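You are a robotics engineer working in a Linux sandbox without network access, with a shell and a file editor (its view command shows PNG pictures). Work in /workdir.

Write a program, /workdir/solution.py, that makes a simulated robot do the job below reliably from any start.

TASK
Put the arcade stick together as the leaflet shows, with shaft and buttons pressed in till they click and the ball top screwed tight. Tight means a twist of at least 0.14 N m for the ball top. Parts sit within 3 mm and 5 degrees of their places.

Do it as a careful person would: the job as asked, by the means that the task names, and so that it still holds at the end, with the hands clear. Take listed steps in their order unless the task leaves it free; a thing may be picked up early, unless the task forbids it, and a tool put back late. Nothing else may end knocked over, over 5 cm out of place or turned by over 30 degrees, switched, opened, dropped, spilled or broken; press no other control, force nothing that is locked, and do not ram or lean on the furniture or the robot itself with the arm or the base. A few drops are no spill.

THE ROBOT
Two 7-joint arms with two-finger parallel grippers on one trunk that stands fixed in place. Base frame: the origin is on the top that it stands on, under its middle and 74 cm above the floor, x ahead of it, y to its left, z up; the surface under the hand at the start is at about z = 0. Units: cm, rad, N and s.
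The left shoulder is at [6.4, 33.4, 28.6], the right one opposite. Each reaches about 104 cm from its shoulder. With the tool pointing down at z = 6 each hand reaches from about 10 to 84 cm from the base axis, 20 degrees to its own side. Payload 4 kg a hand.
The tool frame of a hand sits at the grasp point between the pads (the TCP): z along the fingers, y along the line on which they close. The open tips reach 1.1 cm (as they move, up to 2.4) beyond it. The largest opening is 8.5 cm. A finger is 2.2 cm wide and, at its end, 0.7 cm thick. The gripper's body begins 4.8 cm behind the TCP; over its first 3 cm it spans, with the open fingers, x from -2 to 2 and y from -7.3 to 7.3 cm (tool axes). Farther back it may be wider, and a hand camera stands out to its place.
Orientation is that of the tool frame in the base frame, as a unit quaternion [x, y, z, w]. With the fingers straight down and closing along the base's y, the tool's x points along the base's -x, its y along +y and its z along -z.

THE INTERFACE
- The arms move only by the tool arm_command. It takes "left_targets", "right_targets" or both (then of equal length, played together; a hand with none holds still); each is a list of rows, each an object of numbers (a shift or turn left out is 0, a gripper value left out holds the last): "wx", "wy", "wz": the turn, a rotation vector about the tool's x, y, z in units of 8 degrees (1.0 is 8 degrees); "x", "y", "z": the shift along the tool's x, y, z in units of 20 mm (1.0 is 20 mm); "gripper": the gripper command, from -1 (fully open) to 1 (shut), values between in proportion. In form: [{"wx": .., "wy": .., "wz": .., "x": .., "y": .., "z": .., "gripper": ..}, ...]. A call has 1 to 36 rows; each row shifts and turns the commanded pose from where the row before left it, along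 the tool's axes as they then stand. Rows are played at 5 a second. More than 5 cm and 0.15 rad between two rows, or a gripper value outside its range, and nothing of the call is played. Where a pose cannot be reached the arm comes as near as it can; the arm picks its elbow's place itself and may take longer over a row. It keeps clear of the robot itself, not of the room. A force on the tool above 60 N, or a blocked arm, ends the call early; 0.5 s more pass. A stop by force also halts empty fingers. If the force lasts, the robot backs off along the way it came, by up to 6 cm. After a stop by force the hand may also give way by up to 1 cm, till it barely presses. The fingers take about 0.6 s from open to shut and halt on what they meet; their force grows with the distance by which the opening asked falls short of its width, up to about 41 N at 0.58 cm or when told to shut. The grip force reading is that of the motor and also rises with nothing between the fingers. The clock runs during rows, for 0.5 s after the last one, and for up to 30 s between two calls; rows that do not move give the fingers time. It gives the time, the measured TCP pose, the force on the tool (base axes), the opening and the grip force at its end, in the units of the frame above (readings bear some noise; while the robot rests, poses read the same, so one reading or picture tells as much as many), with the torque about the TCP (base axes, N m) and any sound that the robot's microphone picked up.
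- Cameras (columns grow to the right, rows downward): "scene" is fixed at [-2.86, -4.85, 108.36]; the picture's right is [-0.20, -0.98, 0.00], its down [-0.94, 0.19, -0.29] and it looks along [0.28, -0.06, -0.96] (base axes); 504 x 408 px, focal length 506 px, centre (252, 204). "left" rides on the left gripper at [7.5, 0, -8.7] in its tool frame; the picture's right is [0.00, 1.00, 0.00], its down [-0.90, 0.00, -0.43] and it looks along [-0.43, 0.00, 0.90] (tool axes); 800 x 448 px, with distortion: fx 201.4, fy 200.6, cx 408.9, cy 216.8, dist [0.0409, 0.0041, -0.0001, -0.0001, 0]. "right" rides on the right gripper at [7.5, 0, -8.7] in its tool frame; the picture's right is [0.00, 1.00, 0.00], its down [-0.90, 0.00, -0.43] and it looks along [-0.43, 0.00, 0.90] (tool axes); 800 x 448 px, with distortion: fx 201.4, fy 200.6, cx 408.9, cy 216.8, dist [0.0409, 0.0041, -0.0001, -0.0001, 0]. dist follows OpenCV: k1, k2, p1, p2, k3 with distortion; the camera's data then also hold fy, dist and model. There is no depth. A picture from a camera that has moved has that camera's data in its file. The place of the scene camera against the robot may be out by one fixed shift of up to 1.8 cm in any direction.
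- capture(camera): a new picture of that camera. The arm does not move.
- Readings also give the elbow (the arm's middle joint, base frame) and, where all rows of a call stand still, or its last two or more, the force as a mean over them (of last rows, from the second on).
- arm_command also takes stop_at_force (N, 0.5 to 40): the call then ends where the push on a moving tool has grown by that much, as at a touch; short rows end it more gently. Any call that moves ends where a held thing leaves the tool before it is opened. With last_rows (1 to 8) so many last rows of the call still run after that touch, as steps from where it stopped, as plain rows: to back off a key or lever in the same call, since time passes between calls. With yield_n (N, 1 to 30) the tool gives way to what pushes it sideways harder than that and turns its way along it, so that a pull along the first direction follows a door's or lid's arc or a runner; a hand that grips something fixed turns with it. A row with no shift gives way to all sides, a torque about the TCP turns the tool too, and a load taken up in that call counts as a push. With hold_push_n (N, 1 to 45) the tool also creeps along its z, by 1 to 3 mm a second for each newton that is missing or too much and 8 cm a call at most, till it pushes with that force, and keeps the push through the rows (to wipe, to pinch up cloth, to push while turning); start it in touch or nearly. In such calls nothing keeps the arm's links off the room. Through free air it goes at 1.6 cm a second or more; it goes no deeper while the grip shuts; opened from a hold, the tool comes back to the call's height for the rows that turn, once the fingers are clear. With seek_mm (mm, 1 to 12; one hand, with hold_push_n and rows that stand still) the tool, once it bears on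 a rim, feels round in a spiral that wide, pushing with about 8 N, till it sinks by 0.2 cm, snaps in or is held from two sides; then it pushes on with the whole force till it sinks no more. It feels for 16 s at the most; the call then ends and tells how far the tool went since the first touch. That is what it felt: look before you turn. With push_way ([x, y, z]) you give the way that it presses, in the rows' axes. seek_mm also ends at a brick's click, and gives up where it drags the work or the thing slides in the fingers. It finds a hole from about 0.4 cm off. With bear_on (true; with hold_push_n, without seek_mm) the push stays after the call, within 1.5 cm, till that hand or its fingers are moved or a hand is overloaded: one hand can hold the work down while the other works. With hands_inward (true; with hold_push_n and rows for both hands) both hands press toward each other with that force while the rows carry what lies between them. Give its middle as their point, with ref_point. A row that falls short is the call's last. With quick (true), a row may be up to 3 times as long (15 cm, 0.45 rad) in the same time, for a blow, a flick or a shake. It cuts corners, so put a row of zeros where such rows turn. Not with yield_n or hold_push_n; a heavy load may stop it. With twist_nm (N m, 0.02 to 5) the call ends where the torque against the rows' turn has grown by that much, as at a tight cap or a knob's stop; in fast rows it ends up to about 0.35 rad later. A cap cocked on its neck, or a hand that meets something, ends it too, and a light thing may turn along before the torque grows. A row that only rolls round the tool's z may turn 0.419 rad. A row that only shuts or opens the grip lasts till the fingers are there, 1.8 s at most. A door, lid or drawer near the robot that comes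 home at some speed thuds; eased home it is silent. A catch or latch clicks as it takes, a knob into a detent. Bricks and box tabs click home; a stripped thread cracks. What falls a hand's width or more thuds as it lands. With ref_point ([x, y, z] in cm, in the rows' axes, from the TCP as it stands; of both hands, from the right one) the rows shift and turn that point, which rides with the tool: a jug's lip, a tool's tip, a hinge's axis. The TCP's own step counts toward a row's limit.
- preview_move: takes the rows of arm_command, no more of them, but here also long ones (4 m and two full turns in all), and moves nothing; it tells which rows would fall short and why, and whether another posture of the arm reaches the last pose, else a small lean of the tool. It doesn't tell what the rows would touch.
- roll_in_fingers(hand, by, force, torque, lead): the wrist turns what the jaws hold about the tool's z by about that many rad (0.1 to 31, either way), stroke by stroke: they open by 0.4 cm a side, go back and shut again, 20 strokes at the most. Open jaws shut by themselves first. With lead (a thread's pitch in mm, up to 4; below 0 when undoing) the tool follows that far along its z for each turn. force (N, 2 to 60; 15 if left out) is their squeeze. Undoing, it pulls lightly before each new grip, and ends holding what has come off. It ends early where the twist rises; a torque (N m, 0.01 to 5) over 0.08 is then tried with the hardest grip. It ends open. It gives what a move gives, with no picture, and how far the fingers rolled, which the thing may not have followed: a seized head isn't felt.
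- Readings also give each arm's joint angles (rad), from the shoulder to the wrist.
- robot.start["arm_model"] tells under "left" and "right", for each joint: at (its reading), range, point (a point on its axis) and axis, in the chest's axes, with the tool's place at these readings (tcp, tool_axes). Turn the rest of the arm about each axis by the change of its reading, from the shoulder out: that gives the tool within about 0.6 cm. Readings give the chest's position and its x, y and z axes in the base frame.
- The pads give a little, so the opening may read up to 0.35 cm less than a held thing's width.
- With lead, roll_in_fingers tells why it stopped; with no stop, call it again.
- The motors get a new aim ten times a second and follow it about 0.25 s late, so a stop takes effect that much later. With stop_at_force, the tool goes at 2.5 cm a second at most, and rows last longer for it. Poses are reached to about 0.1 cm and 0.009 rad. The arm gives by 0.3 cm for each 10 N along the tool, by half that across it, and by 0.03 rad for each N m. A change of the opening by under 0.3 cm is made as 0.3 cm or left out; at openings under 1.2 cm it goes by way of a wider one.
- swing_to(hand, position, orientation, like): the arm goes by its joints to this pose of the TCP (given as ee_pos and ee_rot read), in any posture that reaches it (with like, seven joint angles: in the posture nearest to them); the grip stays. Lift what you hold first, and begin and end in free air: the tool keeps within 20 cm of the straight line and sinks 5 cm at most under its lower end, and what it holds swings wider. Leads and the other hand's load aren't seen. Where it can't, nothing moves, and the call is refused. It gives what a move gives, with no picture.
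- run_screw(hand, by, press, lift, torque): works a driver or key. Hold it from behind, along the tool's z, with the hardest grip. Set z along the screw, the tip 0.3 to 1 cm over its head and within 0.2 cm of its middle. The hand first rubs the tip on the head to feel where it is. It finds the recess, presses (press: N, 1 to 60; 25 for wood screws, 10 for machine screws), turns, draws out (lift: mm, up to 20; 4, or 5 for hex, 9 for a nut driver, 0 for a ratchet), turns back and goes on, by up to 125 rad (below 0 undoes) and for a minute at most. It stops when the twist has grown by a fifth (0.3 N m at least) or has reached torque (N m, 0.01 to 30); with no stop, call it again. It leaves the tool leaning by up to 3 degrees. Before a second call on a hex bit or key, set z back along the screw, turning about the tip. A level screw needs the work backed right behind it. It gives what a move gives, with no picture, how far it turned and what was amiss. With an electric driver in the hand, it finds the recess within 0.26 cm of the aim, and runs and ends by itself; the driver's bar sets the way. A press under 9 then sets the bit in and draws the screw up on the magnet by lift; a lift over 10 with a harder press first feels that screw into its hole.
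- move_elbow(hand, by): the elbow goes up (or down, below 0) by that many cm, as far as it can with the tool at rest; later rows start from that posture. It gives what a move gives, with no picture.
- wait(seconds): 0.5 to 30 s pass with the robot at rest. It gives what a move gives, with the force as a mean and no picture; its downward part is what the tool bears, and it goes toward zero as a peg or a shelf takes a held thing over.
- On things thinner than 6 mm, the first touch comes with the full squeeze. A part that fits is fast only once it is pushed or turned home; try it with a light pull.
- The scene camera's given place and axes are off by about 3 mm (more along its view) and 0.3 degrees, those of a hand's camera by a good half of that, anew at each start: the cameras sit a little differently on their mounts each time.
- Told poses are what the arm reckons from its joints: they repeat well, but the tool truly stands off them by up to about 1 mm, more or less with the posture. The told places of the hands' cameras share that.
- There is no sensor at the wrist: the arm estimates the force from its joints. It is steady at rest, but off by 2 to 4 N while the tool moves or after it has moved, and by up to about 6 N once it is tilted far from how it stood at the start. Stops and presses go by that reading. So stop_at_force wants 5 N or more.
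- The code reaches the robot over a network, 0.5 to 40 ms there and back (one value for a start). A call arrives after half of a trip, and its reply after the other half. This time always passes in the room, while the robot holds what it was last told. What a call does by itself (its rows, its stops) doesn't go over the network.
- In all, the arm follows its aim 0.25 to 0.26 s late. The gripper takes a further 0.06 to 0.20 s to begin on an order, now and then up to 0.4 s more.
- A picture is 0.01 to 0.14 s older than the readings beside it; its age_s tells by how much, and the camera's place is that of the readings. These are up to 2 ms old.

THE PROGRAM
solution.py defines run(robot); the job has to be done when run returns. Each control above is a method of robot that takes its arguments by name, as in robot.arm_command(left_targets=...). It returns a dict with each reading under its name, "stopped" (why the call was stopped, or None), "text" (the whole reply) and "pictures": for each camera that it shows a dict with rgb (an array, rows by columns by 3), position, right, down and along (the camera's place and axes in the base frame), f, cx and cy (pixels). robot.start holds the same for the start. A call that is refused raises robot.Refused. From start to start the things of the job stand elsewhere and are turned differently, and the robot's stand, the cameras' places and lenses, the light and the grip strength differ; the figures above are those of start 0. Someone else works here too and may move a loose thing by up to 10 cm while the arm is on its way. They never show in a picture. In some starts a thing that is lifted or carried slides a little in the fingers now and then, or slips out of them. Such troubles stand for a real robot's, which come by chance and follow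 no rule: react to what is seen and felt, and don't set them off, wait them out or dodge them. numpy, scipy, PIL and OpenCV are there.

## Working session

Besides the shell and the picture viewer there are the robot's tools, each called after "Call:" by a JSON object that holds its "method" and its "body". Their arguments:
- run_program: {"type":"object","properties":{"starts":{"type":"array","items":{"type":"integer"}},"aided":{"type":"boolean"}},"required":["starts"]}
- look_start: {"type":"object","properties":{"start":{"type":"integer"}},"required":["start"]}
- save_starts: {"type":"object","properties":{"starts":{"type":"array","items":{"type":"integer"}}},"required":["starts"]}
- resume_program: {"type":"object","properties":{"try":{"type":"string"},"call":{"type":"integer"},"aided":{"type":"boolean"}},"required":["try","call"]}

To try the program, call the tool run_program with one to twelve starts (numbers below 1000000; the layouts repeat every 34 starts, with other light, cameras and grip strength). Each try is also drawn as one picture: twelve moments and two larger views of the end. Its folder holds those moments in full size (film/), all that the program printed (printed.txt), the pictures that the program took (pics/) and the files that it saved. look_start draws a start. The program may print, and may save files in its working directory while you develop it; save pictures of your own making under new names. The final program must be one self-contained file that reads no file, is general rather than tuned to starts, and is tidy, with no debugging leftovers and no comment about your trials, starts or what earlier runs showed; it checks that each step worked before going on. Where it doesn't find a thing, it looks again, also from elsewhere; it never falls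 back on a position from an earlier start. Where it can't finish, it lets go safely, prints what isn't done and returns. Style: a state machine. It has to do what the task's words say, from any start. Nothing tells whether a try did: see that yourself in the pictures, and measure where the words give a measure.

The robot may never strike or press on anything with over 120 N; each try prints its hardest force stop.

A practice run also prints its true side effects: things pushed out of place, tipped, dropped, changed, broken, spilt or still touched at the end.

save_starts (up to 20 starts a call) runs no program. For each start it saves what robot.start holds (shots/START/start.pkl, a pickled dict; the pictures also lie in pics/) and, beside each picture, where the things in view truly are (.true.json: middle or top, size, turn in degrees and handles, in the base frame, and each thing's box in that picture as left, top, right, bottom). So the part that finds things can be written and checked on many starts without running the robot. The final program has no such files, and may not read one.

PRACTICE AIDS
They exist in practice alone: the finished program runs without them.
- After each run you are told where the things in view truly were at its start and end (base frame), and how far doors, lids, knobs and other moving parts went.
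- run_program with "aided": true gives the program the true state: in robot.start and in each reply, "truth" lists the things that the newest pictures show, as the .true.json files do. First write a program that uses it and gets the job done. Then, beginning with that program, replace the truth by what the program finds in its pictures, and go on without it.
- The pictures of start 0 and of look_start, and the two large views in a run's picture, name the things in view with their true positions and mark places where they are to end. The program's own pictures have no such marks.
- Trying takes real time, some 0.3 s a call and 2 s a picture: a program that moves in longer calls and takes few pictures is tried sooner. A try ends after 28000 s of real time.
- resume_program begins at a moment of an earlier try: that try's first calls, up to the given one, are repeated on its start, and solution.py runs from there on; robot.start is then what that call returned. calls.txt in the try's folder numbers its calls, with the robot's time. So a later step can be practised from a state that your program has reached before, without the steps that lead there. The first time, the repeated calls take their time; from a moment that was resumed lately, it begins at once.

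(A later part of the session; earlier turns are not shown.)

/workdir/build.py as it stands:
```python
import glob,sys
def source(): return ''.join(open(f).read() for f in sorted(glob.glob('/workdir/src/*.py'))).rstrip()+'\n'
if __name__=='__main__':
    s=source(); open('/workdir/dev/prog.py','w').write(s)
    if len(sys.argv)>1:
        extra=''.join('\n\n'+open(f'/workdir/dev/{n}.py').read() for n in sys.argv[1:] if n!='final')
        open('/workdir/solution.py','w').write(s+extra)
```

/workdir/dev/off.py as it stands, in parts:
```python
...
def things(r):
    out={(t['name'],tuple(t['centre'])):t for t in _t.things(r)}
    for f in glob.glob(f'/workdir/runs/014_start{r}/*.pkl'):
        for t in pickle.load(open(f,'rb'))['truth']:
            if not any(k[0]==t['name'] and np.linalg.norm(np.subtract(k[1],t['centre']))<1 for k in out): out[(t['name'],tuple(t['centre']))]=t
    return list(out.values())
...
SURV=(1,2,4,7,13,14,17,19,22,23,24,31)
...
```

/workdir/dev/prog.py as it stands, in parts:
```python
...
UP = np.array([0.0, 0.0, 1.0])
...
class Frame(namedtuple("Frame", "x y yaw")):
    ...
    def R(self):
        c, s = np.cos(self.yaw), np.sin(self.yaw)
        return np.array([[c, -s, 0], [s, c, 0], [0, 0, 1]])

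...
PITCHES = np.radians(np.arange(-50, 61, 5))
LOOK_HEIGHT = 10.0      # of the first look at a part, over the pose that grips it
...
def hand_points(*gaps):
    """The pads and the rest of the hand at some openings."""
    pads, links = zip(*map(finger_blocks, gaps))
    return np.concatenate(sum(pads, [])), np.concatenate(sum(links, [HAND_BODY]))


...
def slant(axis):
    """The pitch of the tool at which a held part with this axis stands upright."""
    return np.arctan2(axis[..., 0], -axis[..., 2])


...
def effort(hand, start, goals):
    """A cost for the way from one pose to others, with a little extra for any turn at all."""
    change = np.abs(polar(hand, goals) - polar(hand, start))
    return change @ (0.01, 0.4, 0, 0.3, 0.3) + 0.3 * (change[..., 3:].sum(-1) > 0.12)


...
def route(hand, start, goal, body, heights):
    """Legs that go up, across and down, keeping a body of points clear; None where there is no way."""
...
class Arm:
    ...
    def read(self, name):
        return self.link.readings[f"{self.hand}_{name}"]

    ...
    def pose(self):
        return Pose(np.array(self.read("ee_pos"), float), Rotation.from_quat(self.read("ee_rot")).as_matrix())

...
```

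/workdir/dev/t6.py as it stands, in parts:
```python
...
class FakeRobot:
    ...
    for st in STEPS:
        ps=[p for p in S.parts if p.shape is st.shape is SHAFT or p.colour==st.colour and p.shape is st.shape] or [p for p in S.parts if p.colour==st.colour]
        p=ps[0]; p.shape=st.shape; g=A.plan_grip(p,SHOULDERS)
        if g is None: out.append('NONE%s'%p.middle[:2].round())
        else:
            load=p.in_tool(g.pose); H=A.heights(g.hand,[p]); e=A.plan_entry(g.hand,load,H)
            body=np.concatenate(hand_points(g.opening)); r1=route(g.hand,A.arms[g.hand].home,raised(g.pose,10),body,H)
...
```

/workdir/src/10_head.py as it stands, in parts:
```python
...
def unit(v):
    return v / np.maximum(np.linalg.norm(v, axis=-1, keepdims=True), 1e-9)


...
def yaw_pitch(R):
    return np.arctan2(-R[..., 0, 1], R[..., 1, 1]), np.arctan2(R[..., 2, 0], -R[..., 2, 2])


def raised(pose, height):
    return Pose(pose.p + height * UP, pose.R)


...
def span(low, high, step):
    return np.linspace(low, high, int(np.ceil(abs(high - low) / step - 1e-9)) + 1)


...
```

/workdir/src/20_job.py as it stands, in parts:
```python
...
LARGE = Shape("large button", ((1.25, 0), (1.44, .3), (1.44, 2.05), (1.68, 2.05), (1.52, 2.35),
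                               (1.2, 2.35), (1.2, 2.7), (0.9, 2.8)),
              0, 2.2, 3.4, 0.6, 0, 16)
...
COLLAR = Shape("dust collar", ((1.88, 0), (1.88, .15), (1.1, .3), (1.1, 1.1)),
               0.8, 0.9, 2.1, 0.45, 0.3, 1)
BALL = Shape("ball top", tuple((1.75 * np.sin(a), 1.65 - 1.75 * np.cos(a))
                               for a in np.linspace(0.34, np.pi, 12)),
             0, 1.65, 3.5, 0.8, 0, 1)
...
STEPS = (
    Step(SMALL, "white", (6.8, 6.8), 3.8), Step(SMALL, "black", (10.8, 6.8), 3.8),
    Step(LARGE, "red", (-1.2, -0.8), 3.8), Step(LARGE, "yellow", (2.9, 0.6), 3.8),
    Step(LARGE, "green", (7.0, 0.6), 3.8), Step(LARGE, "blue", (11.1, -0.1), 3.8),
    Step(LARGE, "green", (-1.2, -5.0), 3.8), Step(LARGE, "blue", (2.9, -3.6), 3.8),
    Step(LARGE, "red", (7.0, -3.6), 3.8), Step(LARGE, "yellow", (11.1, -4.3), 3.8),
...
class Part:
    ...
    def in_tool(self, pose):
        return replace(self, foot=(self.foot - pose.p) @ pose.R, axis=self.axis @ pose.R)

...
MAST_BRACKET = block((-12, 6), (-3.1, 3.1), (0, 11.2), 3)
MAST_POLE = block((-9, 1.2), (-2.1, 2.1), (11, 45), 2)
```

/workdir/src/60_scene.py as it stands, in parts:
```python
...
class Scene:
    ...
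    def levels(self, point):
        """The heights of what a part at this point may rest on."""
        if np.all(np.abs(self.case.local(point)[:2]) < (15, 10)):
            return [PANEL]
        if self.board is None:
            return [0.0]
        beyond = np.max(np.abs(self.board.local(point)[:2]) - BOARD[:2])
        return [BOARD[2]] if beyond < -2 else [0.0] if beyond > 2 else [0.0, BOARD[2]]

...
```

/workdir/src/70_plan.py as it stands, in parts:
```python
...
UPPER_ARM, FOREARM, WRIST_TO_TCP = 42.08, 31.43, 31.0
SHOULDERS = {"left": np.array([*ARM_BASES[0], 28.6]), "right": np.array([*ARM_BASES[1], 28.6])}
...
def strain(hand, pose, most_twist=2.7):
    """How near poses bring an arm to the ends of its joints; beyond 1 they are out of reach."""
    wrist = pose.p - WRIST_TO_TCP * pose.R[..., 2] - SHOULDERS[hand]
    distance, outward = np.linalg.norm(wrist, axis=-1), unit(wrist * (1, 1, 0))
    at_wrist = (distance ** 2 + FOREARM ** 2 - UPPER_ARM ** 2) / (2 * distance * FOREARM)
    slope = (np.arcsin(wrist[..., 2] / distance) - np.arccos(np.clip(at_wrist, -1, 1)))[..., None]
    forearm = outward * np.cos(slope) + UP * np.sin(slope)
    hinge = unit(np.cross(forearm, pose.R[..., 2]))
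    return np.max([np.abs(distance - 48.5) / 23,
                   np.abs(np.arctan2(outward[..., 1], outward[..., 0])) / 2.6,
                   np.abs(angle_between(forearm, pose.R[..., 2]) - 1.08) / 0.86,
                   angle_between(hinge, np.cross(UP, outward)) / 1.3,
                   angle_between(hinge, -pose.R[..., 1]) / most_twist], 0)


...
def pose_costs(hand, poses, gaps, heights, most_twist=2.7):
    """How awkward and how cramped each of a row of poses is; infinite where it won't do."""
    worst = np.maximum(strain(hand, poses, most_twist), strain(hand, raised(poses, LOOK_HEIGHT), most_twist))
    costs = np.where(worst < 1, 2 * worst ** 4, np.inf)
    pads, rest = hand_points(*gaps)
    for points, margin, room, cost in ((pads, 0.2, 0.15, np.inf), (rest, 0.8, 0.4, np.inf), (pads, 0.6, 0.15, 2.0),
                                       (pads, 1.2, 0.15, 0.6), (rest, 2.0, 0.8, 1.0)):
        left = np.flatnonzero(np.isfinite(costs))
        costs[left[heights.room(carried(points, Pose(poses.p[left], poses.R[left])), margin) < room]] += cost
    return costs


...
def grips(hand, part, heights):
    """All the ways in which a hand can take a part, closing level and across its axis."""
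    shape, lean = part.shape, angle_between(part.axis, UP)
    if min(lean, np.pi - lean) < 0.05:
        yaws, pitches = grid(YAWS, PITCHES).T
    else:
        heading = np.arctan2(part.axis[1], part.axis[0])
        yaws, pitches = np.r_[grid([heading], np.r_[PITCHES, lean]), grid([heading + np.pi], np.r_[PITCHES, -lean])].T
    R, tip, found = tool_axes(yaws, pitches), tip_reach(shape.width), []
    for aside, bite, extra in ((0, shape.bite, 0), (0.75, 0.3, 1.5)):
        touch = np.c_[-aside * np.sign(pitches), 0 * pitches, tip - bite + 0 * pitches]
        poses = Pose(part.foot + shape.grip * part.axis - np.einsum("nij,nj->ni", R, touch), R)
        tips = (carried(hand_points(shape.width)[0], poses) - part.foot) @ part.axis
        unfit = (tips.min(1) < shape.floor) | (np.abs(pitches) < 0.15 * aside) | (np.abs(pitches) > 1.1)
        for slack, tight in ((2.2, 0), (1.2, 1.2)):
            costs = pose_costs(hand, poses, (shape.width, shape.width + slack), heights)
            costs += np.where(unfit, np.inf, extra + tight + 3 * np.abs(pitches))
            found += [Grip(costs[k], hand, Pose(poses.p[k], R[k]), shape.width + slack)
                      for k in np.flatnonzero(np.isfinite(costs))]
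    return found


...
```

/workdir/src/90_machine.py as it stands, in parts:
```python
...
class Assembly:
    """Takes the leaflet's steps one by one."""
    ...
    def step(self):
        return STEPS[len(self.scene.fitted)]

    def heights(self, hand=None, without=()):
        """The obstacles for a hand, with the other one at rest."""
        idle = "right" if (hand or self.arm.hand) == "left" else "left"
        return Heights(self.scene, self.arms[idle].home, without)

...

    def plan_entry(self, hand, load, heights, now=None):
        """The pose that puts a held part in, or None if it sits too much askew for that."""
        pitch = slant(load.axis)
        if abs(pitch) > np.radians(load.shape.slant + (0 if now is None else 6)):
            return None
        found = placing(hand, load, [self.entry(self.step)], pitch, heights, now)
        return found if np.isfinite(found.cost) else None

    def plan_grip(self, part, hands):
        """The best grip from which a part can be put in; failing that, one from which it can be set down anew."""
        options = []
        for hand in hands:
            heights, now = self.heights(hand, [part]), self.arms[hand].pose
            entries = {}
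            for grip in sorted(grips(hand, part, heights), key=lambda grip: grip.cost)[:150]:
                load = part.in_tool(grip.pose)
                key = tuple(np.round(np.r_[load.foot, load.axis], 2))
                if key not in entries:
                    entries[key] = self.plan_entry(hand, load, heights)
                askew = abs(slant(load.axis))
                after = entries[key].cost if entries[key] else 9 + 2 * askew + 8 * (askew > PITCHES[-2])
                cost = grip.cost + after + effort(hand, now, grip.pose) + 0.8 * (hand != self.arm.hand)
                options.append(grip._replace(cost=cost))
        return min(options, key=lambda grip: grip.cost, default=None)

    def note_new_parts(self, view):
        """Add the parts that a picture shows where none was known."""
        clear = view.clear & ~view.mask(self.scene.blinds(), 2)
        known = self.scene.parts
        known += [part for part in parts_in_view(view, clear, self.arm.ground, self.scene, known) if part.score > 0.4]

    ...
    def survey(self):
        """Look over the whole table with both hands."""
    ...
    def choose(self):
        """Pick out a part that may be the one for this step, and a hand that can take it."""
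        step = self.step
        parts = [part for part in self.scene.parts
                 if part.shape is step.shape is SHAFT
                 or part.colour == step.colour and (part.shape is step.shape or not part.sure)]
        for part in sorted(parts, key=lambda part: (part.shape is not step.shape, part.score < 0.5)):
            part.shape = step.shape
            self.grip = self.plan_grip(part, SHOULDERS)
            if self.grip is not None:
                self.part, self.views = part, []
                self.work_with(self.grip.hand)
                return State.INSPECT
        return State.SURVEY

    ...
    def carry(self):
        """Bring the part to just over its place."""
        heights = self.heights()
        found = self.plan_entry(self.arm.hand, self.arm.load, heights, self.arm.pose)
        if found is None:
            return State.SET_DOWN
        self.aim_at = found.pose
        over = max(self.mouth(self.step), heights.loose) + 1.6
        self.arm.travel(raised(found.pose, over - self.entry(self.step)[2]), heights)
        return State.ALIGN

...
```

```bash
cd /workdir; python - <<'E'
s=open('src/70_plan.py').read()
s=s.replace('''    hinge = unit(np.cross(forearm, pose.R[..., 2]))
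    return np.max([np.abs(distance - 48.5) / 23,
''','''    hinge = unit(np.cross(forearm, pose.R[..., 2]))
    elbow = wrist - FOREARM * forearm
    links = SHOULDERS[hand] + np.array([0.7 * elbow] + [elbow + t * (wrist - elbow) for t in span(0, 1, 0.2)])
    from_mast = np.hypot(links[..., 0] - MAST_AXIS[0] - MAST_AXIS[1] * links[..., 2], links[..., 1]).min(0)
    return np.max([np.abs(distance - 48.5) / 23, 9.5 / from_mast,
                   -np.sign(SHOULDERS[hand][1]) * pose.p[..., 1] / 29,
''')
s=s.replace("np.where(worst < 1, 2 * worst ** 4, np.inf)","np.where(worst < 1, 1.2 * worst ** 4, np.inf)")
s=s.replace("extra + tight + 3 * np.abs(pitches))","extra + tight + 3 * np.abs(pitches) + (np.abs(pitches) > 0.05))")
open('src/70_plan.py','w').write(s)
s=open('src/20_job.py').read()
s=s.replace('''MAST_POLE = ''','''MAST_AXIS = (0.65, -0.15)   # its x at z = 0, and how it leans
MAST_POLE = ''')
open('src/20_job.py','w').write(s)
s=open('src/90_machine.py').read()
s=s.replace('''    def plan_entry(self, hand, load, heights, now=None):
        """The pose that puts a held part in, or None if it sits too much askew for that."""
''','''    def heights_at_entry(self, hand):
        """The obstacles for putting a part in. The lever stands between the fingers, so it is none."""
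        return self.heights(hand, [self.part] + [step for step in STEPS if step.place == self.step.place])

    def plan_entry(self, hand, load, heights, now=None):
        """The pose that puts a held part in, or None if it sits too much askew for that."""
''')
s=s.replace('''            heights, now = self.heights(hand, [part]), self.arms[hand].pose
            entries = {}
            for grip in sorted(grips(hand, part, heights), key=lambda grip: grip.cost)[:150]:
''','''            heights, now, entries = self.heights_at_entry(hand), self.arms[hand].pose, {}
            for grip in sorted(grips(hand, part, self.heights(hand, [part, self.part])), key=lambda grip: grip.cost)[:150]:
''')
s=s.replace('''            part.shape = step.shape
            self.grip = self.plan_grip(part, SHOULDERS)
            if self.grip is not None:
                self.part, self.views = part, []
''','''            part.shape, self.part, self.views = step.shape, part, []
            self.grip = self.plan_grip(part, SHOULDERS)
            if self.grip is None and not part.sure:
                self.grip = self.plan_grip(replace(part, foot=part.foot + 3 * UP), SHOULDERS)
            if self.grip is not None:
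''')
s=s.replace("found = self.plan_entry(self.arm.hand, self.arm.load, heights, self.arm.pose)","found = self.plan_entry(self.arm.hand, self.arm.load, self.heights_at_entry(self.arm.hand), self.arm.pose)")
open('src/90_machine.py','w').write(s)
s=open('dev/t6.py').read()
s=s.replace("p.shape=st.shape; g=","p.shape=st.shape; A.part=p; g=").replace("e=A.plan_entry(g.hand,load,H)","e=A.plan_entry(g.hand,load,A.heights_at_entry(g.hand))")
s=s.replace("ps=[p for p in S.parts if","T=[t for t in things(r) if 'ball' in t['name']][0]\n        for p in S.parts:\n            if p.colour=='red': p.shape=BALL if np.linalg.norm((p.middle-T['centre'])[:2])<2 else LARGE\n        ps=[p for p in S.parts if")
open('dev/t6.py','w').write(s)
E
cd dev; python t6.py; python - <<'E'
from off import *
for t in things(7): print(t['name'],t['centre'],t['yaw'],t['tilt'],t['foot_top_z'])
E
```

```text
1 3.0/2.8 l(12,-2)2 r(25,16)2 l(17,-13)2 r(46,-33)2 r(25,-47)p-10:3 r(52,-33)2 r(15,-37)p-30:15* r(44,-49)1 r(35,-45)1 r(25,-36)p-15:4 l(40,22)1 l(46,13)1 l(50,21)1 l(32,15)p10:14*
2 2.1/2.7 l(58,29)p-10:3z30 r(4,13)2 r(34,-42)1 r(12,6)2 r(27,-42)p-10:3 r(13,-36)p-35:15* r(42,-19)1 r(42,-3)2 r(31,-21)2 l(25,-26)3 l(36,34)1 l(44,40)1 l(35,26)2 r(10,15)2
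4 2.0/2.6 l(18,41)p-20:14* l(14,1)2 l(7,-14)1 r(44,-27)2 r(40,-36)1 r(33,-27)2 r(43,-10)2 r(35,-19)2 l(3,-20)2 l(16,-27)2 l(34,39)1 r(19,20)3 l(46,27)2 r(4,9)3
7 3.2/2.6 l(10,-13)2 r(19,19)2 l(12,-24)p-5:5 r(27,-39)p-10:4 r(50,-33)1 r(37,-26)1 r(47,-13)1 r(51,-22)1 r(38,-48)1 r(43,-18)1 r(1,21)2 r(2,8)p-10:4 NONE[-6. 19.] r(5,14)2
13 2.1/2.7 l(16,0)2 l(49,29)1 l(10,-19)1 r(29,-35)p5:4 r(40,-25)1 r(29,-25)p5:3 r(47,-2)2 r(54,-30)2 r(38,-40)1 r(47,-24)2 l(37,30)2 l(46,3)3 r(14,17)2 l(27,38)p-10:13*
14 3.1/2.6 l(15,-2)2 r(23,5)3 r(32,-35)1 r(40,-46)1 r(44,-34)1 r(50,-46)1 r(25,-43)p-15:3 r(8,-45)p-25:15* l(14,-25)4 r(22,-53)p-15:4 r(37,21)1 r(29,12)1 r(29,23)2 r(49,12)1
17 2.9/2.4 l(32,8)2 r(11,23)4 l(6,-22)4 r(30,-44)3 r(23,-35)p-15:4 r(13,-37)p-35:15* r(38,-58)2 r(0,-42)p-25:15* r(35,-34)p-15:4 r(41,-51)p-15:4 r(24,20)1 r(38,-18)2 NONE[16.  9.] r(35,14)1
19 3.0/2.7 r(22,4)3 r(18,19)1 r(47,-35)1 r(41,-41)1 l(14,-22)3 r(20,-38)p-20:14* r(16,-55)p-10:3 r(45,-59)1 r(31,-40)p-10:3 r(31,-52)2 r(42,20)2 r(47,-6)2 l(31,31)p5:13* l(30,10)1
22 2.9/2.5 l(8,-3)p15:4 l(38,18)2 r(35,-22)2 r(41,-31)1 r(25,-38)p-15:3 r(32,-32)p5:3 r(19,-30)p-25:14* l(-2,-24)p5:5!r1 r(12,-50)p-15:5 r(28,-23)p-5:4 l(30,30)2 r(5,22)3 r(37,-1)2 r(-1,19)p5:13*
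23 2.4/2.8 r(29,20)2 r(11,5)2 l(7,-21)3 l(15,-15)1 r(39,-42)2 r(32,-23)2 r(39,-26)1 r(55,-31)p-15:4z22 r(18,-43)p-15:4 l(24,-22)3 l(41,30)1 l(33,36)1 l(57,28)1 r(23,20)2
24 3.0/3.1 r(13,16)2 r(40,20)2 l(14,-19)2 r(24,-29)p-15:6 r(20,-39)p-20:14* r(50,-37)1 r(33,-32)1 r(15,-50)p-15:4 r(4,-42)p-30:15* r(29,-45)p5:3 l(31,29)2 r(14,9)2 r(7,7)p-5:13* r(42,-4)2
31 4.4/3.4 l(60,9)p-15:5z24 r(28,22)2 r(32,-45)1 r(48,-30)2 r(35,-37)1 r(39,-44)1 r(48,-17)2 r(14,-41)p-25:14* r(51,-52)1 r(24,-40)p-15:4 l(40,22)1 l(40,5)2 r(22,9)2 r(47,-7)2
shaft sleeve [2.5, 8.0, 2.9] -55.0 0 [1.0, 4.8]
dust collar [-5.8, 18.5, 1.6] -99.0 0 [1.0, 2.1]
large arcade button [12.7, -24.8, 1.4] -57.0 0 [0.0, 2.8]
large arcade button [27.8, -39.1, 1.4] -138.0 0 [0.0, 2.8]
large arcade button [50.3, -33.1, 1.4] -26.0 0 [0.0, 2.8]
large arcade button [37.2, -26.6, 1.4] -105.0 0 [0.0, 2.8]
large arcade button [47.1, -13.8, 1.4] 74.0 0 [0.0, 2.8]
large arcade button [51.4, -22.9, 1.4] -40.0 0 [0.0, 2.8]
large arcade button [38.7, -48.6, 1.4] 27.0 0 [0.0, 2.8]
large arcade button [43.0, -18.7, 1.4] -55.0 0 [0.0, 2.8]
small arcade button [10.9, -13.2, 1.4] -99.0 0 [0.0, 2.8]
small arcade button [19.8, 19.7, 1.4] -171.0 0 [0.0, 2.8]
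lever shaft [0.9, 21.8, 4.5] 133.0 0 [1.0, 7.9]
ball top [5.7, 14.5, 2.7] 53.0 0 [1.0, 4.4]
arcade stick case [26.2, -7.1, 2.9] -45.0 0 [0.0, 5.8]
leaflet [50.2, 6.1, 13.3] -45.0 0 [0.0, 26.5]
peg board [2.4, 15.7, 1.3] -47.0 0 [0.0, 2.6]
```

```bash
cd /workdir; python - <<'E'
s=open('src/20_job.py').read()
s=s.replace("0.8, 0.9, 2.1, 0.45, 0.3, 1)","0.8, 0.9, 2.1, 0.45, 0.3, 16)")
open('src/20_job.py','w').write(s)
s=open('src/90_machine.py').read()
a=s.index("    def plan_grip("); b=s.index("    def note_new_parts(")
s=s[:a]+'''    def plan_grip(self, part, hands):
        """The best grip from which a part can be put in; failing that, one from which it can be set down anew."""
        best = []
        for hand in hands:
            heights, at_entry = self.heights(hand, [self.part]), self.heights_at_entry(hand)
            now, entries, options = self.arms[hand].pose, {}, []
            for grip in sorted(grips(hand, part, heights), key=lambda grip: grip.cost)[:150]:
                load = part.in_tool(grip.pose)
                key = tuple(np.round(np.r_[load.foot, load.axis], 2))
                if key not in entries:
                    entries[key] = self.plan_entry(hand, load, at_entry)
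                askew = abs(slant(load.axis))
                after = entries[key].cost if entries[key] else 9 + 2 * askew + 8 * (askew > PITCHES[-2])
                cost = grip.cost + after + effort(hand, now, grip.pose) + 0.8 * (hand != self.arm.hand)
                options.append(grip._replace(cost=cost))
            for grip in sorted(options, key=lambda grip: grip.cost)[:6]:
                if route(hand, now, raised(grip.pose, LOOK_HEIGHT), np.concatenate(hand_points(grip.opening)), heights):
                    best.append(grip)
                    break
        return min(best, key=lambda grip: grip.cost, default=None)

'''+s[b:]
open('src/90_machine.py','w').write(s)
E
cd dev; cat > t7.py <<'E'
from off import *
exec(open('t6.py').read().split('for r in SURV')[0])
A=Assembly(FakeRobot()); V=survey(1); A.scene.survey((V[1::2],V[0::2])); S=A.scene
print([(t['name'],t['centre'],t['yaw']) for t in things(1) if 'ball' in t['name'] or 'board' in t['name']])
p=[p for p in S.parts if p.colour=='red' and p.foot[1]>10][0]; print(p.shape.name,p.foot,S.board); p.shape=BALL; A.part=p; S.fitted=list(STEPS[:13]); S.parts=[p]
for h in SHOULDERS:
    G=sorted(grips(h,p,A.heights(h,[p])),key=lambda g:g.cost); print(h,[(round(g.cost,1),np.degrees(yaw_pitch(g.pose.R)).round().tolist()) for g in G[:5]])
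E
python t7.py
```

```text
[('ball top', [32.5, 15.0, 2.7], -68.0), ('peg board', [36.8, 17.3, 1.3], -96.0)]
ball top [32.58 15.27 -0.  ] Frame(x=np.float64(36.666666666666664), y=np.float64(17.33333333333333), yaw=np.float64(4.590215932745087))
left [(np.float64(3.1), [150.0, -10.0]), (np.float64(3.2), [135.0, -10.0]), (np.float64(3.2), [165.0, -10.0]), (np.float64(3.2), [120.0, -10.0]), (np.float64(3.2), [180.0, -10.0])]
right [(np.float64(3.1), [-60.0, -10.0]), (np.float64(3.1), [-45.0, -10.0]), (np.float64(3.1), [-30.0, -10.0]), (np.float64(3.1), [180.0, -10.0]), (np.float64(3.1), [180.0, 10.0])]
```

```bash
cd /workdir; sed -i 's/if beyond < -2 else \[0.0\] if beyond > 2 else/if beyond < -1.2 else [0.0] if beyond > 1.2 else/' src/60_scene.py; sed -i 's/^STOP_AFTER = .*/STOP_AFTER = 3/' dev/wrap.py; python build.py wrap; python -c "import ast;ast.parse(open('solution.py').read())"
```

```text
(no output)
```

Call:
{"method": "run_program", "body": {"starts": [0], "aided": true}}

```text
start 0: the program ran to its end; ended at 195 s after 128 calls; force stops 0; side effects: stick button1 is still touched; picture: runs/015_start0/film.png
truly, at the start (base frame, cm): shaft sleeve middle [48.8, -8.3, 1.9], turned -121.0 degrees; dust collar middle [20.0, 20.4, 0.6], turned 111.0 degrees; large arcade button middle [52.0, -43.0, 1.4], turned 36.0 degrees; large arcade button middle [15.6, -36.2, 1.4], turned 90.0 degrees; large arcade button middle [48.6, -31.8, 1.4], turned -52.0 degrees; large arcade button middle [36.2, -28.2, 1.4], turned -134.0 degrees; large arcade button middle [41.9, -44.7, 1.4], turned 118.0 degrees; large arcade button middle [18.6, -46.5, 1.4], turned 55.0 degrees; large arcade button middle [16.2, -3.3, 1.4], turned -51.0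 degrees; large arcade button middle [28.7, -36.2, 1.4], turned -113.0 degrees; small arcade button middle [47.8, 24.6, 1.4], turned 87.0 degrees; small arcade button middle [47.5, 14.4, 1.4], turned -98.0 degrees; lever shaft middle [41.7, 29.6, 4.5], turned 91.0 degrees; ball top middle [30.7, 16.2, 1.7], turned -34.0 degrees; leaflet middle [62.5, -2.9, 13.3], turned -89.0 degrees; arcade stick case middle [33.5, -3.6, 2.9], turned -90.0 degrees
truly, at the end (base frame, cm): shaft sleeve middle [48.8, -8.3, 1.9], turned -121.0 degrees; dust collar middle [20.0, 20.4, 0.6], turned 111.0 degrees; large arcade button middle [32.6, -2.4, 22.5], turned 89.0 degrees; large arcade button middle [15.6, -36.2, 1.4], turned 90.0 degrees; large arcade button middle [48.6, -31.8, 1.4], turned -52.0 degrees; large arcade button middle [36.2, -28.2, 1.4], turned -134.0 degrees; large arcade button middle [41.9, -44.7, 1.4], turned 118.0 degrees; large arcade button middle [18.6, -46.5, 1.4], turned 55.0 degrees; large arcade button middle [16.2, -3.3, 1.4], turned -51.0 degrees; large arcade button middle [28.7, -36.2, 1.4], turned -113.0 degrees; small arcade button middle [40.3, -10.4, 5.2], turned 41.0 degrees; small arcade button middle [40.3, -14.4, 5.2], turned -132.0 degrees; lever shaft middle [41.7, 29.6, 4.5], turned 91.0 degrees; ball top middle [30.7, 16.2, 1.7], turned -34.0 degrees; arcade stick case middle [33.5, -3.6, 2.9], turned -90.0 degrees; leaflet middle [62.5, -2.9, 13.3], turned -89.0 degrees
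Stopping: too many tries to carry
Not done: red large button, yellow large button, green large button, blue large button, green large button, blue large button, red large button, yellow large button, metal shaft, black sleeve, black dust collar, red ball top
fitted 2 sim 195 real 587 0surv 1choo 1insp 1choo 1insp 1choo 1surv 1choo 1insp 2choo 2insp 2reco 2carr 2reco 2carr 2reco 2carr 2reco 2carr 2reco 2carr 2reco 2carr 2reco 2carr 2reco 2carr 2reco 2carr 2reco 2carr 2reco 2carr 2reco 2carr 2reco 2carr 2reco 2carr 2give
```

```bash
cd /workdir; cut -c1-260 runs/015_start0/log.txt | head -190
```

```text
START step 0 call 0 t=0
  1 1.3 arm_ l n1 p[45.84 -3.36 36.78] y-0.0/0.0/0.0 F[0 0 0] g8.52 q[ 0.7  0.6 -0.   0.9  0.   1.7  2.4]  
  2 4.6 swin l n0 p[31.92 42.05 34.01] y89.8/0.1/-0.2 F[1 1 2] g8.52 q[-0.3 -0.1  0.1  1.8  0.   1.4  1.9]  
  3 5.9 arm_ r n4 p[ 43.88 -51.85  34.05] y-0.0/0.0/0.0 F[ 2  2 -1] g8.52 q[ 0.   0.3  0.7  1.5 -0.2  1.5 -2.5]  
  4 19.2 swin r n0 p[ 32.03 -41.96  34.01] y-89.9/0.1/-0.1 F[ 2  0 -1] g8.52 q[-0.  -0.1  0.3  1.8  0.   1.4  1.9]  
SURVEY step 0 call 4 t=19
  5 19.9 arm_ l n1 p[31.95 42.02 34.01] y89.8/-0.0/-0.2 F[1 0 2] g8.52 q[-0.3 -0.1  0.1  1.8  0.   1.4  1.9]  
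  5 19.9 arm_ r n1 p[ 32.04 -41.97  34.01] y-89.9/0.1/-0.1 F[ 2  0 -1] g8.52 q[-0.  -0.1  0.3  1.8  0.   1.4  1.9]  
  6 capture left
  7 capture right
  8 22.7 arm_ l n10 p[34.1  11.95 34.01] y89.8/-0.1/0.2 F[0 1 0] g8.52 q[ 0.3  0.1 -0.4  1.6  0.1  1.4  0.9]  
  8 22.7 arm_ r n10 p[ 47.96 -42.05  33.99] y-90.0/0.0/0.2 F[1 0 0] g8.52 q[-0.   0.3  0.3  1.4 -0.1  1.4  1.9]  
  9 capture left
  10 capture right
  11 25.5 arm_ l n10 p[47.91 36.13 33.96] y90.3/0.0/-0.2 F[-1 -1  1] g8.52 q[-0.2  0.3 -0.2  1.4  0.   1.4  1.6]  
  11 25.5 arm_ r n10 p[ 34.02 -14.    33.99] y-89.8/-0.1/0.2 F[ 0 -2 -2] g8.52 q[ 0.6  0.1 -0.   1.7  0.   1.4  1. ]  
  12 capture left
  13 capture right
  14 28.5 arm_ l n12 p[15.91 17.01 34.01] y60.1/-0.0/0.0 F[3 1 1] g8.52 q[ 0.2 -0.4 -0.5  2.  -0.2  1.5  1.4]  
  14 28.5 arm_ r n12 p[ 16.04 -19.89  34.07] y-60.3/-0.0/-0.3 F[ 2  0 -1] g8.52 q[ 0.8 -0.4 -0.1  2.  -0.   1.5  1.3]  
  15 capture left
  16 capture right
  17 31.1 arm_ l n9 p[32.13 41.96 33.96] y89.9/0.2/0.2 F[-1  0  1] g8.52 q[-0.2 -0.1  0.1  1.8  0.   1.4  1.9]  
  17 31.1 arm_ r n9 p[ 31.99 -42.02  33.95] y-89.8/0.2/-0.2 F[1 0 0] g8.52 q[ 0.4 -0.1  0.6  1.8  0.1  1.4  1.8]  
    fit_case: [33.7  -3.63] 270.01 true [33.5, -3.6] -90.0 met 0.97  (0.02s)
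    parts: black dust collar [20. 20.] 2.7; red large button [16. -3.] 2.8; red ball top [31. 16.] 2.0; red ball top [ 52. -43.] 1.6; yellow large button [ 29. -36.] 2.5; green large button [ 48. -31.] 1.9; green large button [ 42. -44.] 2.2; white small butto
CHOOSE step 0 call 17 t=31
  18 38.4 arm_ l n14 p[33.7  -6.64 20.93] y10.4/-0.2/0.2 F[1 1 1] g8.52 q[ 0.7  0.5 -0.4  1.5  0.2  1.1  1.8]  
  19 capture left
  20 41.1 arm_ l n10 p[33.64 -6.61 13.99] y73.2/0.0/0.2 F[ 0 -1  2] g8.52 q[ 0.9  0.6 -0.2  1.6  0.1  0.9  0.8]  
  21 capture left
  22 43.9 arm_ l n11 p[33.74 -6.7  18.04] y142.3/0.1/-0.0 F[0 1 1] g8.52 q[ 1.1  0.5  0.2  1.6 -0.1  1.  -0.2]  
  23 capture left
    fit_case: [33.73 -3.51] 270.00 true [33.5, -3.6] -90.0 met 0.61  (0.03s)
    fit_case: [33.57 -3.58] 269.95 true [33.5, -3.6] -90.0 met 0.99 [ 0.19 -0.15 -0.01 -0.04 -0.1  -0.04] (0.05s)
    grip left cost 1.0 p[48.02 24.67  3.98] yp[75.  0.] open 5.0
INSPECT step 0 call 23 t=44
  24 46.9 arm_ l n11 p[47.97 24.75 13.9 ] y75.0/0.1/0.1 F[ 0 -2  2] g5.04 q[ 0.1  0.5 -0.1  1.8  0.1  0.8  1.6]  
  25 capture left
    identify: white small button mid[47.91 24.7   1.4 ] ax[ 0. -0.  1.] s0.66~ small arcade button err[ 0.11  0.1  -0.  ] tilt 0 (0.28s)
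    grip left cost 0.2 p[47.91 24.7   3.98] yp[75.  0.] open 5.0
AIM step 0 call 25 t=47
  26 48.9 arm_ l n5 p[47.93 24.68  6.54] y75.0/0.2/0.1 F[1 1 2] g5.04 q[ 0.1  0.6 -0.1  1.9  0.1  0.6  1.6]  
  27 capture left
    identify: white small button mid[47.86 24.68  1.4 ] ax[0. 0. 1.] s0.58~ small arcade button err[0.06 0.08 0.  ] tilt 0 (0.22s)
    grip left cost 0.2 p[47.86 24.68  3.98] yp[75.  0.] open 5.0
GRASP step 0 call 27 t=49
  28 50.0 arm_ l n1 p[47.93 24.68  6.6 ] y75.0/0.2/0.1 F[1 1 2] g5.04 q[ 0.1  0.6 -0.1  1.9  0.1  0.6  1.6]  
  29 51.9 arm_ l n7 p[47.89 24.67  3.97] y75.0/0.2/0.1 F[1 1 3] g5.04 q[ 0.1  0.7 -0.1  1.9  0.1  0.6  1.6] {'stop_at_force': 8} 
  30 53.0 arm_ l n1 p[47.92 24.66  3.99] y75.0/0.2/0.1 F[1 1 3] g2.68 q[ 0.1  0.7 -0.1  1.9  0.1  0.6  1.6]  
CARRY step 0 call 30 t=53
  31 57.0 arm_ l n13 p[ 40.21 -10.39  11.29] y29.8/-0.4/-0.1 F[-1  1  1] g2.68 q[ 0.8  0.8 -0.3  1.4  0.2  1.   1.5]  
ALIGN step 0 call 31 t=57
  32 capture left
    find_load: foot [-0.02  0.    3.99]->[0.02 0.03 3.96] slant 0.2->-0.4 s0.65 ~ small arcade button err[0.01 0.04 0.03] tilt 1 (0.01s)
    fit_case: [33.54 -3.56] 269.93 true [33.5, -3.6] -90.0 met 0.94  (0.01s)
    aim [ 40.34 -10.4    9.16]
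INSERT step 0 call 32 t=57
  33 58.9 arm_ l n3 p[ 40.32 -10.43  10.27] y29.8/-0.4/-0.1 F[-2  1  1] g2.68 q[ 0.8  0.8 -0.3  1.4  0.2  1.   1.5]  
  34 60.6 arm_ l n6 p[ 40.34 -10.41   9.12] y30.1/-0.1/0.1 F[0 0 2] g2.68 q[ 0.8  0.8 -0.3  1.4  0.2  1.   1.5] {'stop_at_force': 7} 
PRESS step 0 call 34 t=61
  35 61.6 arm_ l n1 p[ 40.34 -10.42   9.12] y30.1/-0.1/0.1 F[0 0 2] g3.68 q[ 0.8  0.8 -0.3  1.4  0.2  1.   1.5]  
  36 62.5 arm_ l n2 p[ 40.29 -10.39  11.15] y30.1/-0.1/0.1 F[-1  0 -3] g3.68 q[ 0.7  0.8 -0.3  1.4  0.2  1.   1.5]  
  37 63.9 arm_ l n2 p[ 40.4  -10.32  10.6 ] y30.1/-0.1/0.1 F[-1  0 -2] g0.00 q[ 0.7  0.8 -0.3  1.4  0.2  1.   1.5]  
  38 65.4 arm_ l n5 p[ 40.45 -10.36   9.12] y30.1/-0.1/0.1 F[-1 -1  0] g0.00 q[ 0.7  0.8 -0.3  1.4  0.2  1.   1.5] {'stop_at_force': 8} 
  39 66.8 arm_ l n4 p[ 40.46 -10.38   8.99] y30.1/-0.2/-0.1 F[-4  6 23] g0.00 q[ 0.8  0.8 -0.3  1.4  0.2  1.   1.5] {'hold_push_n': 25} heard: snap
  40 67.7 arm_ l n2 p[ 40.33 -10.34   9.03] y30.1/-0.1/0.1 F[0 0 0] g0.00 q[ 0.7  0.8 -0.3  1.4  0.2  1.   1.5]  
CHOOSE step 1 call 40 t=68
    grip left cost 1.1 p[47.78 14.5   3.98] yp[45.  0.] open 5.0
INSPECT step 1 call 40 t=68
  41 70.5 arm_ l n10 p[47.75 14.52 14.09] y45.0/0.1/0.1 F[0 2 1] g4.97 q[ 0.2  0.6 -0.2  1.7  0.2  0.9  1.8]  
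  42 capture left
    identify: black small button mid[47.54 14.43  2.26] ax[ 0.18  0.17 -0.97] s0.85~ small arcade button err[0.04 0.03 0.86] tilt 0 (0.46s)
CHOOSE step 1 call 42 t=70
  43 74.1 arm_ l n10 p[31.99 41.91 34.1 ] y90.1/0.0/-0.2 F[ 2 -2  0] g4.97 q[-0.3 -0.1  0.   1.8  0.   1.4  1.9]  
  44 77.6 arm_ r n11 p[33.62 -6.61 21.  ] y-21.8/0.0/0.1 F[ 0  0 -1] g8.52 q[ 0.9  0.3  0.2  1.9 -0.1  1.   2.1]  
  45 capture right
  46 80.3 arm_ r n10 p[33.62 -6.57 13.98] y-84.6/-0.3/-0.0 F[ 1  0 -1] g8.52 q[ 1.1  0.4  0.4  2.  -0.2  0.8  1.1]  
  47 capture right
  48 83.1 arm_ r n11 p[33.52 -6.57 18.03] y-153.3/-0.1/-0.2 F[ 1  0 -1] g8.52 q[ 1.3  0.4  0.7  1.9 -0.3  0.9  0. ]  
  49 capture right
    fit_case: [33.39 -3.47] 270.08 true [33.5, -3.6] -90.0 met 0.83  (0.04s)
    fit_case: [33.45 -3.51] 270.14 true [33.5, -3.6] -90.0 met 0.98 [ 0.06 -0.02  0.08 -0.2   0.01 -0.02] (0.04s)
    grip right cost 2.1 p[20.24 20.38  3.98] yp[0. 0.] open 5.0
INSPECT step 1 call 49 t=83
  50 88.1 arm_ r n22 p[20.29 20.4  13.98] y-0.1/-0.2/-0.3 F[ 2  0 -2] g5.01 q[ 1.3  0.7 -0.   1.4  0.   1.1  1.8]  
  51 capture right
    identify: black dust collar mid[19.96 20.45  0.55] ax[-0.  0.  1.] s0.94~ dust collar err[-0.04  0.05 -0.05] tilt 0 (0.05s)
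    grip right cost 2.1 p[20.24 20.38  3.98] yp[0. 0.] open 5.0
CHOOSE step 1 call 51 t=88
    grip right cost 1.6 p[48.78 -7.98  3.98] yp[-15.   0.] open 5.0
INSPECT step 1 call 51 t=88
  52 92.1 arm_ r n11 p[48.68 -7.89 13.81] y-15.1/0.1/0.5 F[1 1 0] g5.04 q[ 0.5  0.6  0.   1.6 -0.   0.9  2.4]  
  53 capture right
    identify: black sleeve mid[48.81 -8.24  1.9 ] ax[-0. -0.  1.] s0.63~ shaft sleeve err[ 0.01  0.06 -0.  ] tilt 0 (0.43s)
    grip right cost 1.6 p[48.78 -7.98  3.98] yp[-15.   0.] open 5.0
CHOOSE step 1 call 53 t=92
SURVEY step 1 call 53 t=92
  54 96.8 arm_ r n14 p[ 32.16 -41.95  34.14] y-89.8/-0.1/-0.2 F[1 2 0] g5.04 q[ 0.1 -0.1  0.4  1.8  0.   1.4  1.9]  
  55 99.9 arm_ l n11 p[23.93 45.98 33.99] y150.0/-0.1/-0.3 F[-1  0  2] g8.52 q[-0.5 -0.2  0.1  1.9  0.   1.4  1.1]  
  55 99.9 arm_ r n11 p[ 23.99 -49.96  33.93] y-150.1/0.3/0.3 F[ 2  0 -2] g8.52 q[-0.1 -0.2  0.5  1.9  0.1  1.4  1.1]  
  56 capture left
  57 capture right
  58 103.3 arm_ l n14 p[46.13  5.98 34.12] y100.0/-0.1/0.2 F[0 1 0] g8.52 q[ 0.3  0.5 -0.4  1.2  0.2  1.5  0.7]  
  58 103.3 arm_ r n14 p[ 46.03 -52.01  33.93] y-150.0/-0.1/-0.0 F[1 0 0] g8.52 q[-0.1  0.3  0.5  1.4 -0.2  1.5  1.1]  
  59 capture left
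  60 capture right
  61 107.1 arm_ l n12 p[49.95 45.94 33.74] y140.0/0.5/0.2 F[1 0 2] g8.52 q[-0.4  0.4 -0.1  1.3  0.   1.5  1. ]  
  61 107.1 arm_ r n12 p[ 45.99 -16.03  34.  ] y-100.0/-0.1/-0.1 F[2 0 0] g8.52 q[ 0.5  0.3  0.2  1.4 -0.   1.4  1. ]  
  62 capture left
  63 capture right
  64 110.4 arm_ l n13 p[21.99 12.03 33.98] y129.9/-0.2/-0.4 F[0 0 1] g8.52 q[ 0.3 -0.1 -0.5  1.8 -0.1  1.4  0. ]  
  64 110.4 arm_ r n13 p[ 21.96 -16.02  34.01] y-129.8/0.1/-0.2 F[ 2 -1 -1] g8.52 q[ 0.8 -0.2 -0.   1.9 -0.   1.4  0.1]  
  65 capture left
  66 capture right
  67 113.0 arm_ l n9 p[31.97 42.05 33.82] y90.2/0.1/0.2 F[-1 -1  1] g8.52 q[ 0.9 -0.2  1.   1.9  0.2  1.4  1.7]  
  67 113.0 arm_ r n9 p[ 31.93 -42.03  34.09] y-90.2/0.0/0.0 F[ 2 -1 -1] g8.52 q[ 1.3 -0.4  1.1  1.9  0.4  1.5  1.3]  
    fit_case: [33.6  -3.61] 269.97 true [33.5, -3.6] -90.0 met 1.00  (0.01s)
    parts: red ball top [ 52. -43.] 1.8; red ball top [31. 16.] 2.3; black dust collar [20. 20.] 2.3; red large button [16. -3.] 3.5; blue large button [ 19. -46.] 0.7; green large button [ 42. -45.] 2.2; yellow large button [ 29. -36.] 2.4; black small button
CHOOSE step 1 call 67 t=113
    grip left cost 1.8 p[47.65 14.43  3.98] yp[45.  0.] open 5.0
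INSPECT step 1 call 67 t=113
  68 118.6 arm_ l n10 p[47.56 14.48 14.13] y44.8/0.3/-0.1 F[0 1 0] g5.04 q[ 0.9  0.6  0.7  1.7 -0.5  1.   2.4]  
  69 capture left
    identify: black small button mid[47.64 14.48  1.4 ] ax[-0. -0.  1.] s0.75~ small arcade button err[0.14 0.08 0.  ] tilt 0 (0.54s)
    grip left cost 0.5 p[47.64 14.48  3.98] yp[45.  0.] open 5.0
AIM step 1 call 69 t=119
  70 121.5 arm_ l n4 p[47.62 14.4   6.54] y45.3/-0.1/0.3 F[-1  2  1] g5.04 q[ 0.8  0.7  0.6  1.8 -0.6  0.8  2.4]  
  71 capture left
    identify: black small button mid[47.63 14.48  1.4 ] ax[-0.  0.  1.] s0.66~ small arcade button err[0.13 0.08 0.  ] tilt 0 (0.47s)
    grip left cost 0.5 p[47.63 14.48  3.98] yp[45.  0.] open 5.0
GRASP step 1 call 71 t=122
  72 123.2 arm_ l n2 p[47.7  14.46  6.52] y44.8/-0.1/-0.1 F[-2  0  0] g5.04 q[ 0.8  0.7  0.6  1.8 -0.6  0.8  2.5]  
  73 125.2 arm_ l n7 p[47.6  14.51  3.96] y45.3/0.0/-0.1 F[-1  0  2] g5.04 q[ 0.8  0.8  0.6  1.8 -0.6  0.7  2.5] {'stop_at_force': 8} 
  74 126.8 arm_ l n1 p[47.61 14.51  3.98] y45.3/0.0/-0.1 F[-1  0  3] g2.72 q[ 0.8  0.8  0.6  1.8 -0.6  0.7  2.5]  
CARRY step 1 call 74 t=127
  75 129.6 arm_ l n11 p[ 40.33 -14.45  12.17] y14.9/0.2/0.0 F[1 2 0] g2.72 q[ 1.2  0.9  0.5  1.2 -0.4  1.2  2.2]  
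ALIGN step 1 call 75 t=130
  76 capture left
    find_load: foot [ 0.   -0.    3.98]->[ 0.12 -0.01  3.89] slant 0.0->-0.5 s0.72 ~ small arcade button err[0.02 0.01 0.08] tilt 0 (0.01s)
    fit_case: [33.51 -3.56] 269.96 true [33.5, -3.6] -90.0 met 0.98  (0.02s)
    aim [ 40.38 -14.33   9.09]
INSERT step 1 call 76 t=130
  77 131.2 arm_ l n5 p[ 40.36 -14.27  10.2 ] y14.9/-0.4/0.1 F[0 0 4] g2.72 q[ 1.2  0.9  0.6  1.3 -0.5  1.1  2.2]  
  78 132.1 arm_ l n2 p[ 40.46 -14.3   10.23] y14.9/-0.9/-0.1 F[0 0 3] g2.72 q[ 1.2  0.9  0.6  1.3 -0.5  1.1  2.2]  
  79 133.0 arm_ l n2 p[ 40.35 -14.4   10.2 ] y15.1/-0.4/0.1 F[1 1 2] g2.72 q[ 1.2  0.9  0.6  1.3 -0.5  1.1  2.2]  
  80 133.9 arm_ l n2 p[ 40.36 -14.27  10.2 ] y15.1/-0.4/0.1 F[0 0 3] g2.72 q[ 1.2  0.9  0.6  1.3 -0.5  1.1  2.2]  
  81 134.9 arm_ l n2 p[ 40.34 -14.33  10.21] y14.9/-0.9/-0.1 F[1 0 3] g2.72 q[ 1.2  0.9  0.6  1.3 -0.5  1.1  2.2]  
  82 136.6 arm_ l n6 p[ 40.42 -14.34   9.01] y14.9/-0.4/0.1 F[0 1 4] g2.72 q[ 1.2  0.9  0.5  1.3 -0.5  1.1  2.2] {'stop_at_force': 7} 
PRESS step 1 call 82 t=137
  83 137.5 arm_ l n1 p[ 40.42 -14.34   9.01] y14.9/-0.4/0.1 F[0 1 4] g3.68 q[ 1.2  0.9  0.5  1.3 -0.5  1.1  2.2]  
  84 138.5 arm_ l n2 p[ 40.46 -14.41  11.1 ] y14.9/-0.5/0.1 F[-2  1  2] g3.68 q[ 1.2  0.9  0.5  1.3 -0.4  1.1  2.2]  
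  85 139.9 arm_ l n2 p[ 40.41 -14.29  10.5 ] y14.9/-0.4/0.1 F[-2  1  3] g0.00 q[ 1.2  0.9  0.5  1.3 -0.4  1.1  2.2]  
  86 141.2 arm_ l n4 p[ 40.44 -14.28   9.17] y14.9/-0.4/0.2 F[-1  2  4] g0.00 q[ 1.2  0.9  0.5  1.3 -0.4  1.1  2.2] {'stop_at_force': 8} 
  87 142.5 arm_ l n4 p[ 40.52 -14.36   9.09] y14.9/-0.3/-0.0 F[-6  8 25] g0.00 q[ 1.2  0.9  0.5  1.3 -0.4  1.1  2.2] {'hold_push_n': 25} 
  88 143.9 arm_ l n4 p[ 40.48 -14.33   8.99] y14.9/-0.2/-0.1 F[-9 12 34] g0.00 q[ 1.2  0.9  0.5  1.3 -0.4  1.1  2.2] {'hold_push_n': 35} heard: snap
  89 144.8 arm_ l n2 p[ 40.4  -14.36   9.02] y14.9/-0.5/0.3 F[-4  3 11] g0.00 q[ 1.2  0.9  0.5  1.3 -0.4  1.1  2.2]  
CHOOSE step 2 call 89 t=145
    grip left cost 1.1 p[16.11 -3.19  3.93] yp[15.  0.] open 5.6
INSPECT step 2 call 89 t=145
  90 147.6 arm_ l n10 p[16.14 -3.2  13.49] y14.9/-0.3/-0.3 F[-1 -2  2] g5.60 q[ 1.7  0.4  0.6  2.  -0.3  0.8  1.9]  
  91 capture left
    identify: red large button mid[16.74 -3.15  1.22] ax[ 0.25  0.   -0.97] s0.77~ large arcade button err[ 0.54  0.15 -0.18] tilt 0 (0.17s)
CHOOSE step 2 call 91 t=148
  92 151.7 arm_ l n14 p[31.87 41.99 34.11] y90.3/-0.2/-0.0 F[-1  0 -1] g5.60 q[ 1.  -0.3  1.   1.9  0.3  1.4  1.6]  
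    grip right cost 1.6 p[ 51.99 -42.79   3.93] yp[-105.    0.] open 5.6
INSPECT step 2 call 92 t=152
  93 153.8 arm_ r n8 p[ 52.04 -42.86  13.89] y-105.0/-0.2/0.1 F[1 1 0] g5.64 q[ 2.3 -0.8  2.1  1.7  0.7  1.1  0.9]  
  94 capture right
    identify: red large button mid[ 51.96 -42.97   1.4 ] ax[0. 0. 1.] s0.78~ large arcade button err[-0.04  0.03 -0.  ] tilt 0 (0.17s)
    grip right cost 0.2 p[ 51.96 -42.97   3.93] yp[-105.    0.] open 5.6
AIM step 2 call 94 t=154
  95 155.6 arm_ r n4 p[ 51.97 -42.92   6.52] y-105.0/0.3/0.2 F[ 1 -1  0] g5.60 q[ 2.3 -0.9  2.2  1.8  0.9  0.9  0.8]  
  96 capture right
    identify: red large button mid[ 51.96 -42.97   1.4 ] ax[0. 0. 1.] s0.68~ large arcade button err[-0.04  0.03  0.  ] tilt 0 (0.22s)
    grip right cost 0.2 p[ 51.96 -42.97   3.93] yp[-105.    0.] open 5.6
GRASP step 2 call 96 t=156
  97 156.7 arm_ r n1 p[ 51.97 -42.93   6.56] y-105.0/0.3/0.2 F[ 1 -1  0] g5.60 q[ 2.3 -0.9  2.2  1.8  0.9  0.9  0.8]  
  98 158.7 arm_ r n7 p[ 51.93 -43.     3.88] y-105.0/-0.0/-0.3 F[1 0 0] g5.60 q[ 2.4 -0.9  2.3  1.8  0.9  0.9  0.8] {'stop_at_force': 8} 
  99 160.3 arm_ r n1 p[ 51.97 -43.03   3.9 ] y-105.0/-0.0/-0.3 F[1 0 0] g3.31 q[ 2.4 -0.9  2.3  1.8  0.9  0.9  0.8]  
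CARRY step 2 call 99 t=160
  100 164.3 arm_ r n15 p[36.18 -4.7  11.98] y-50.8/-0.1/0.0 F[ 1  0 -1] g3.31 q[ 3.1 -1.1  1.6  1.9  1.1  1.3  0.5]  right hand out of reach, approached as far as the arm can: row 14 (row 14: joint 1 at its end (1 is at the shoulder); short by 2.2 cm and 0.052
RECOVER step 2 call 100 t=164
  101 165.4 arm_ r n3 p[36.13 -4.68 16.03] y-50.9/-0.1/0.0 F[ 1  0 -2] g3.31 q[ 3.  -1.   1.6  1.9  1.   1.4  0.5]  
CARRY step 2 call 101 t=165
  102 166.4 arm_ r n3 p[35.59 -4.12 15.15] y-51.4/-0.1/0.8 F[1 0 0] g3.31 q[ 3.1 -1.   1.6  1.9  1.   1.4  0.5]  right hand out of reach, approached as far as the arm can: row 2 (row 2: joint 1 at its end (1 is at the shoulder); short by 3.2 cm and 0.017 rad)
RECOVER step 2 call 102 t=166
  103 167.5 arm_ r n3 p[35.59 -4.12 18.13] y-51.4/-0.1/0.8 F[ 1  0 -1] g3.31 q[ 3.  -1.   1.6  1.9  1.   1.4  0.5]  
CARRY step 2 call 103 t=168
  104 168.9 arm_ r n5 p[34.72 -3.95 16.6 ] y-51.4/0.2/0.2 F[2 0 1] g3.31 q[ 3.1 -0.9  1.6  1.9  1.   1.3  0.5]  right hand out of reach, approached as far as the arm can: row 4 (row 4: joint 1 at its end (1 is at the shoulder); short by 3.4 cm and 0.0 rad)
```

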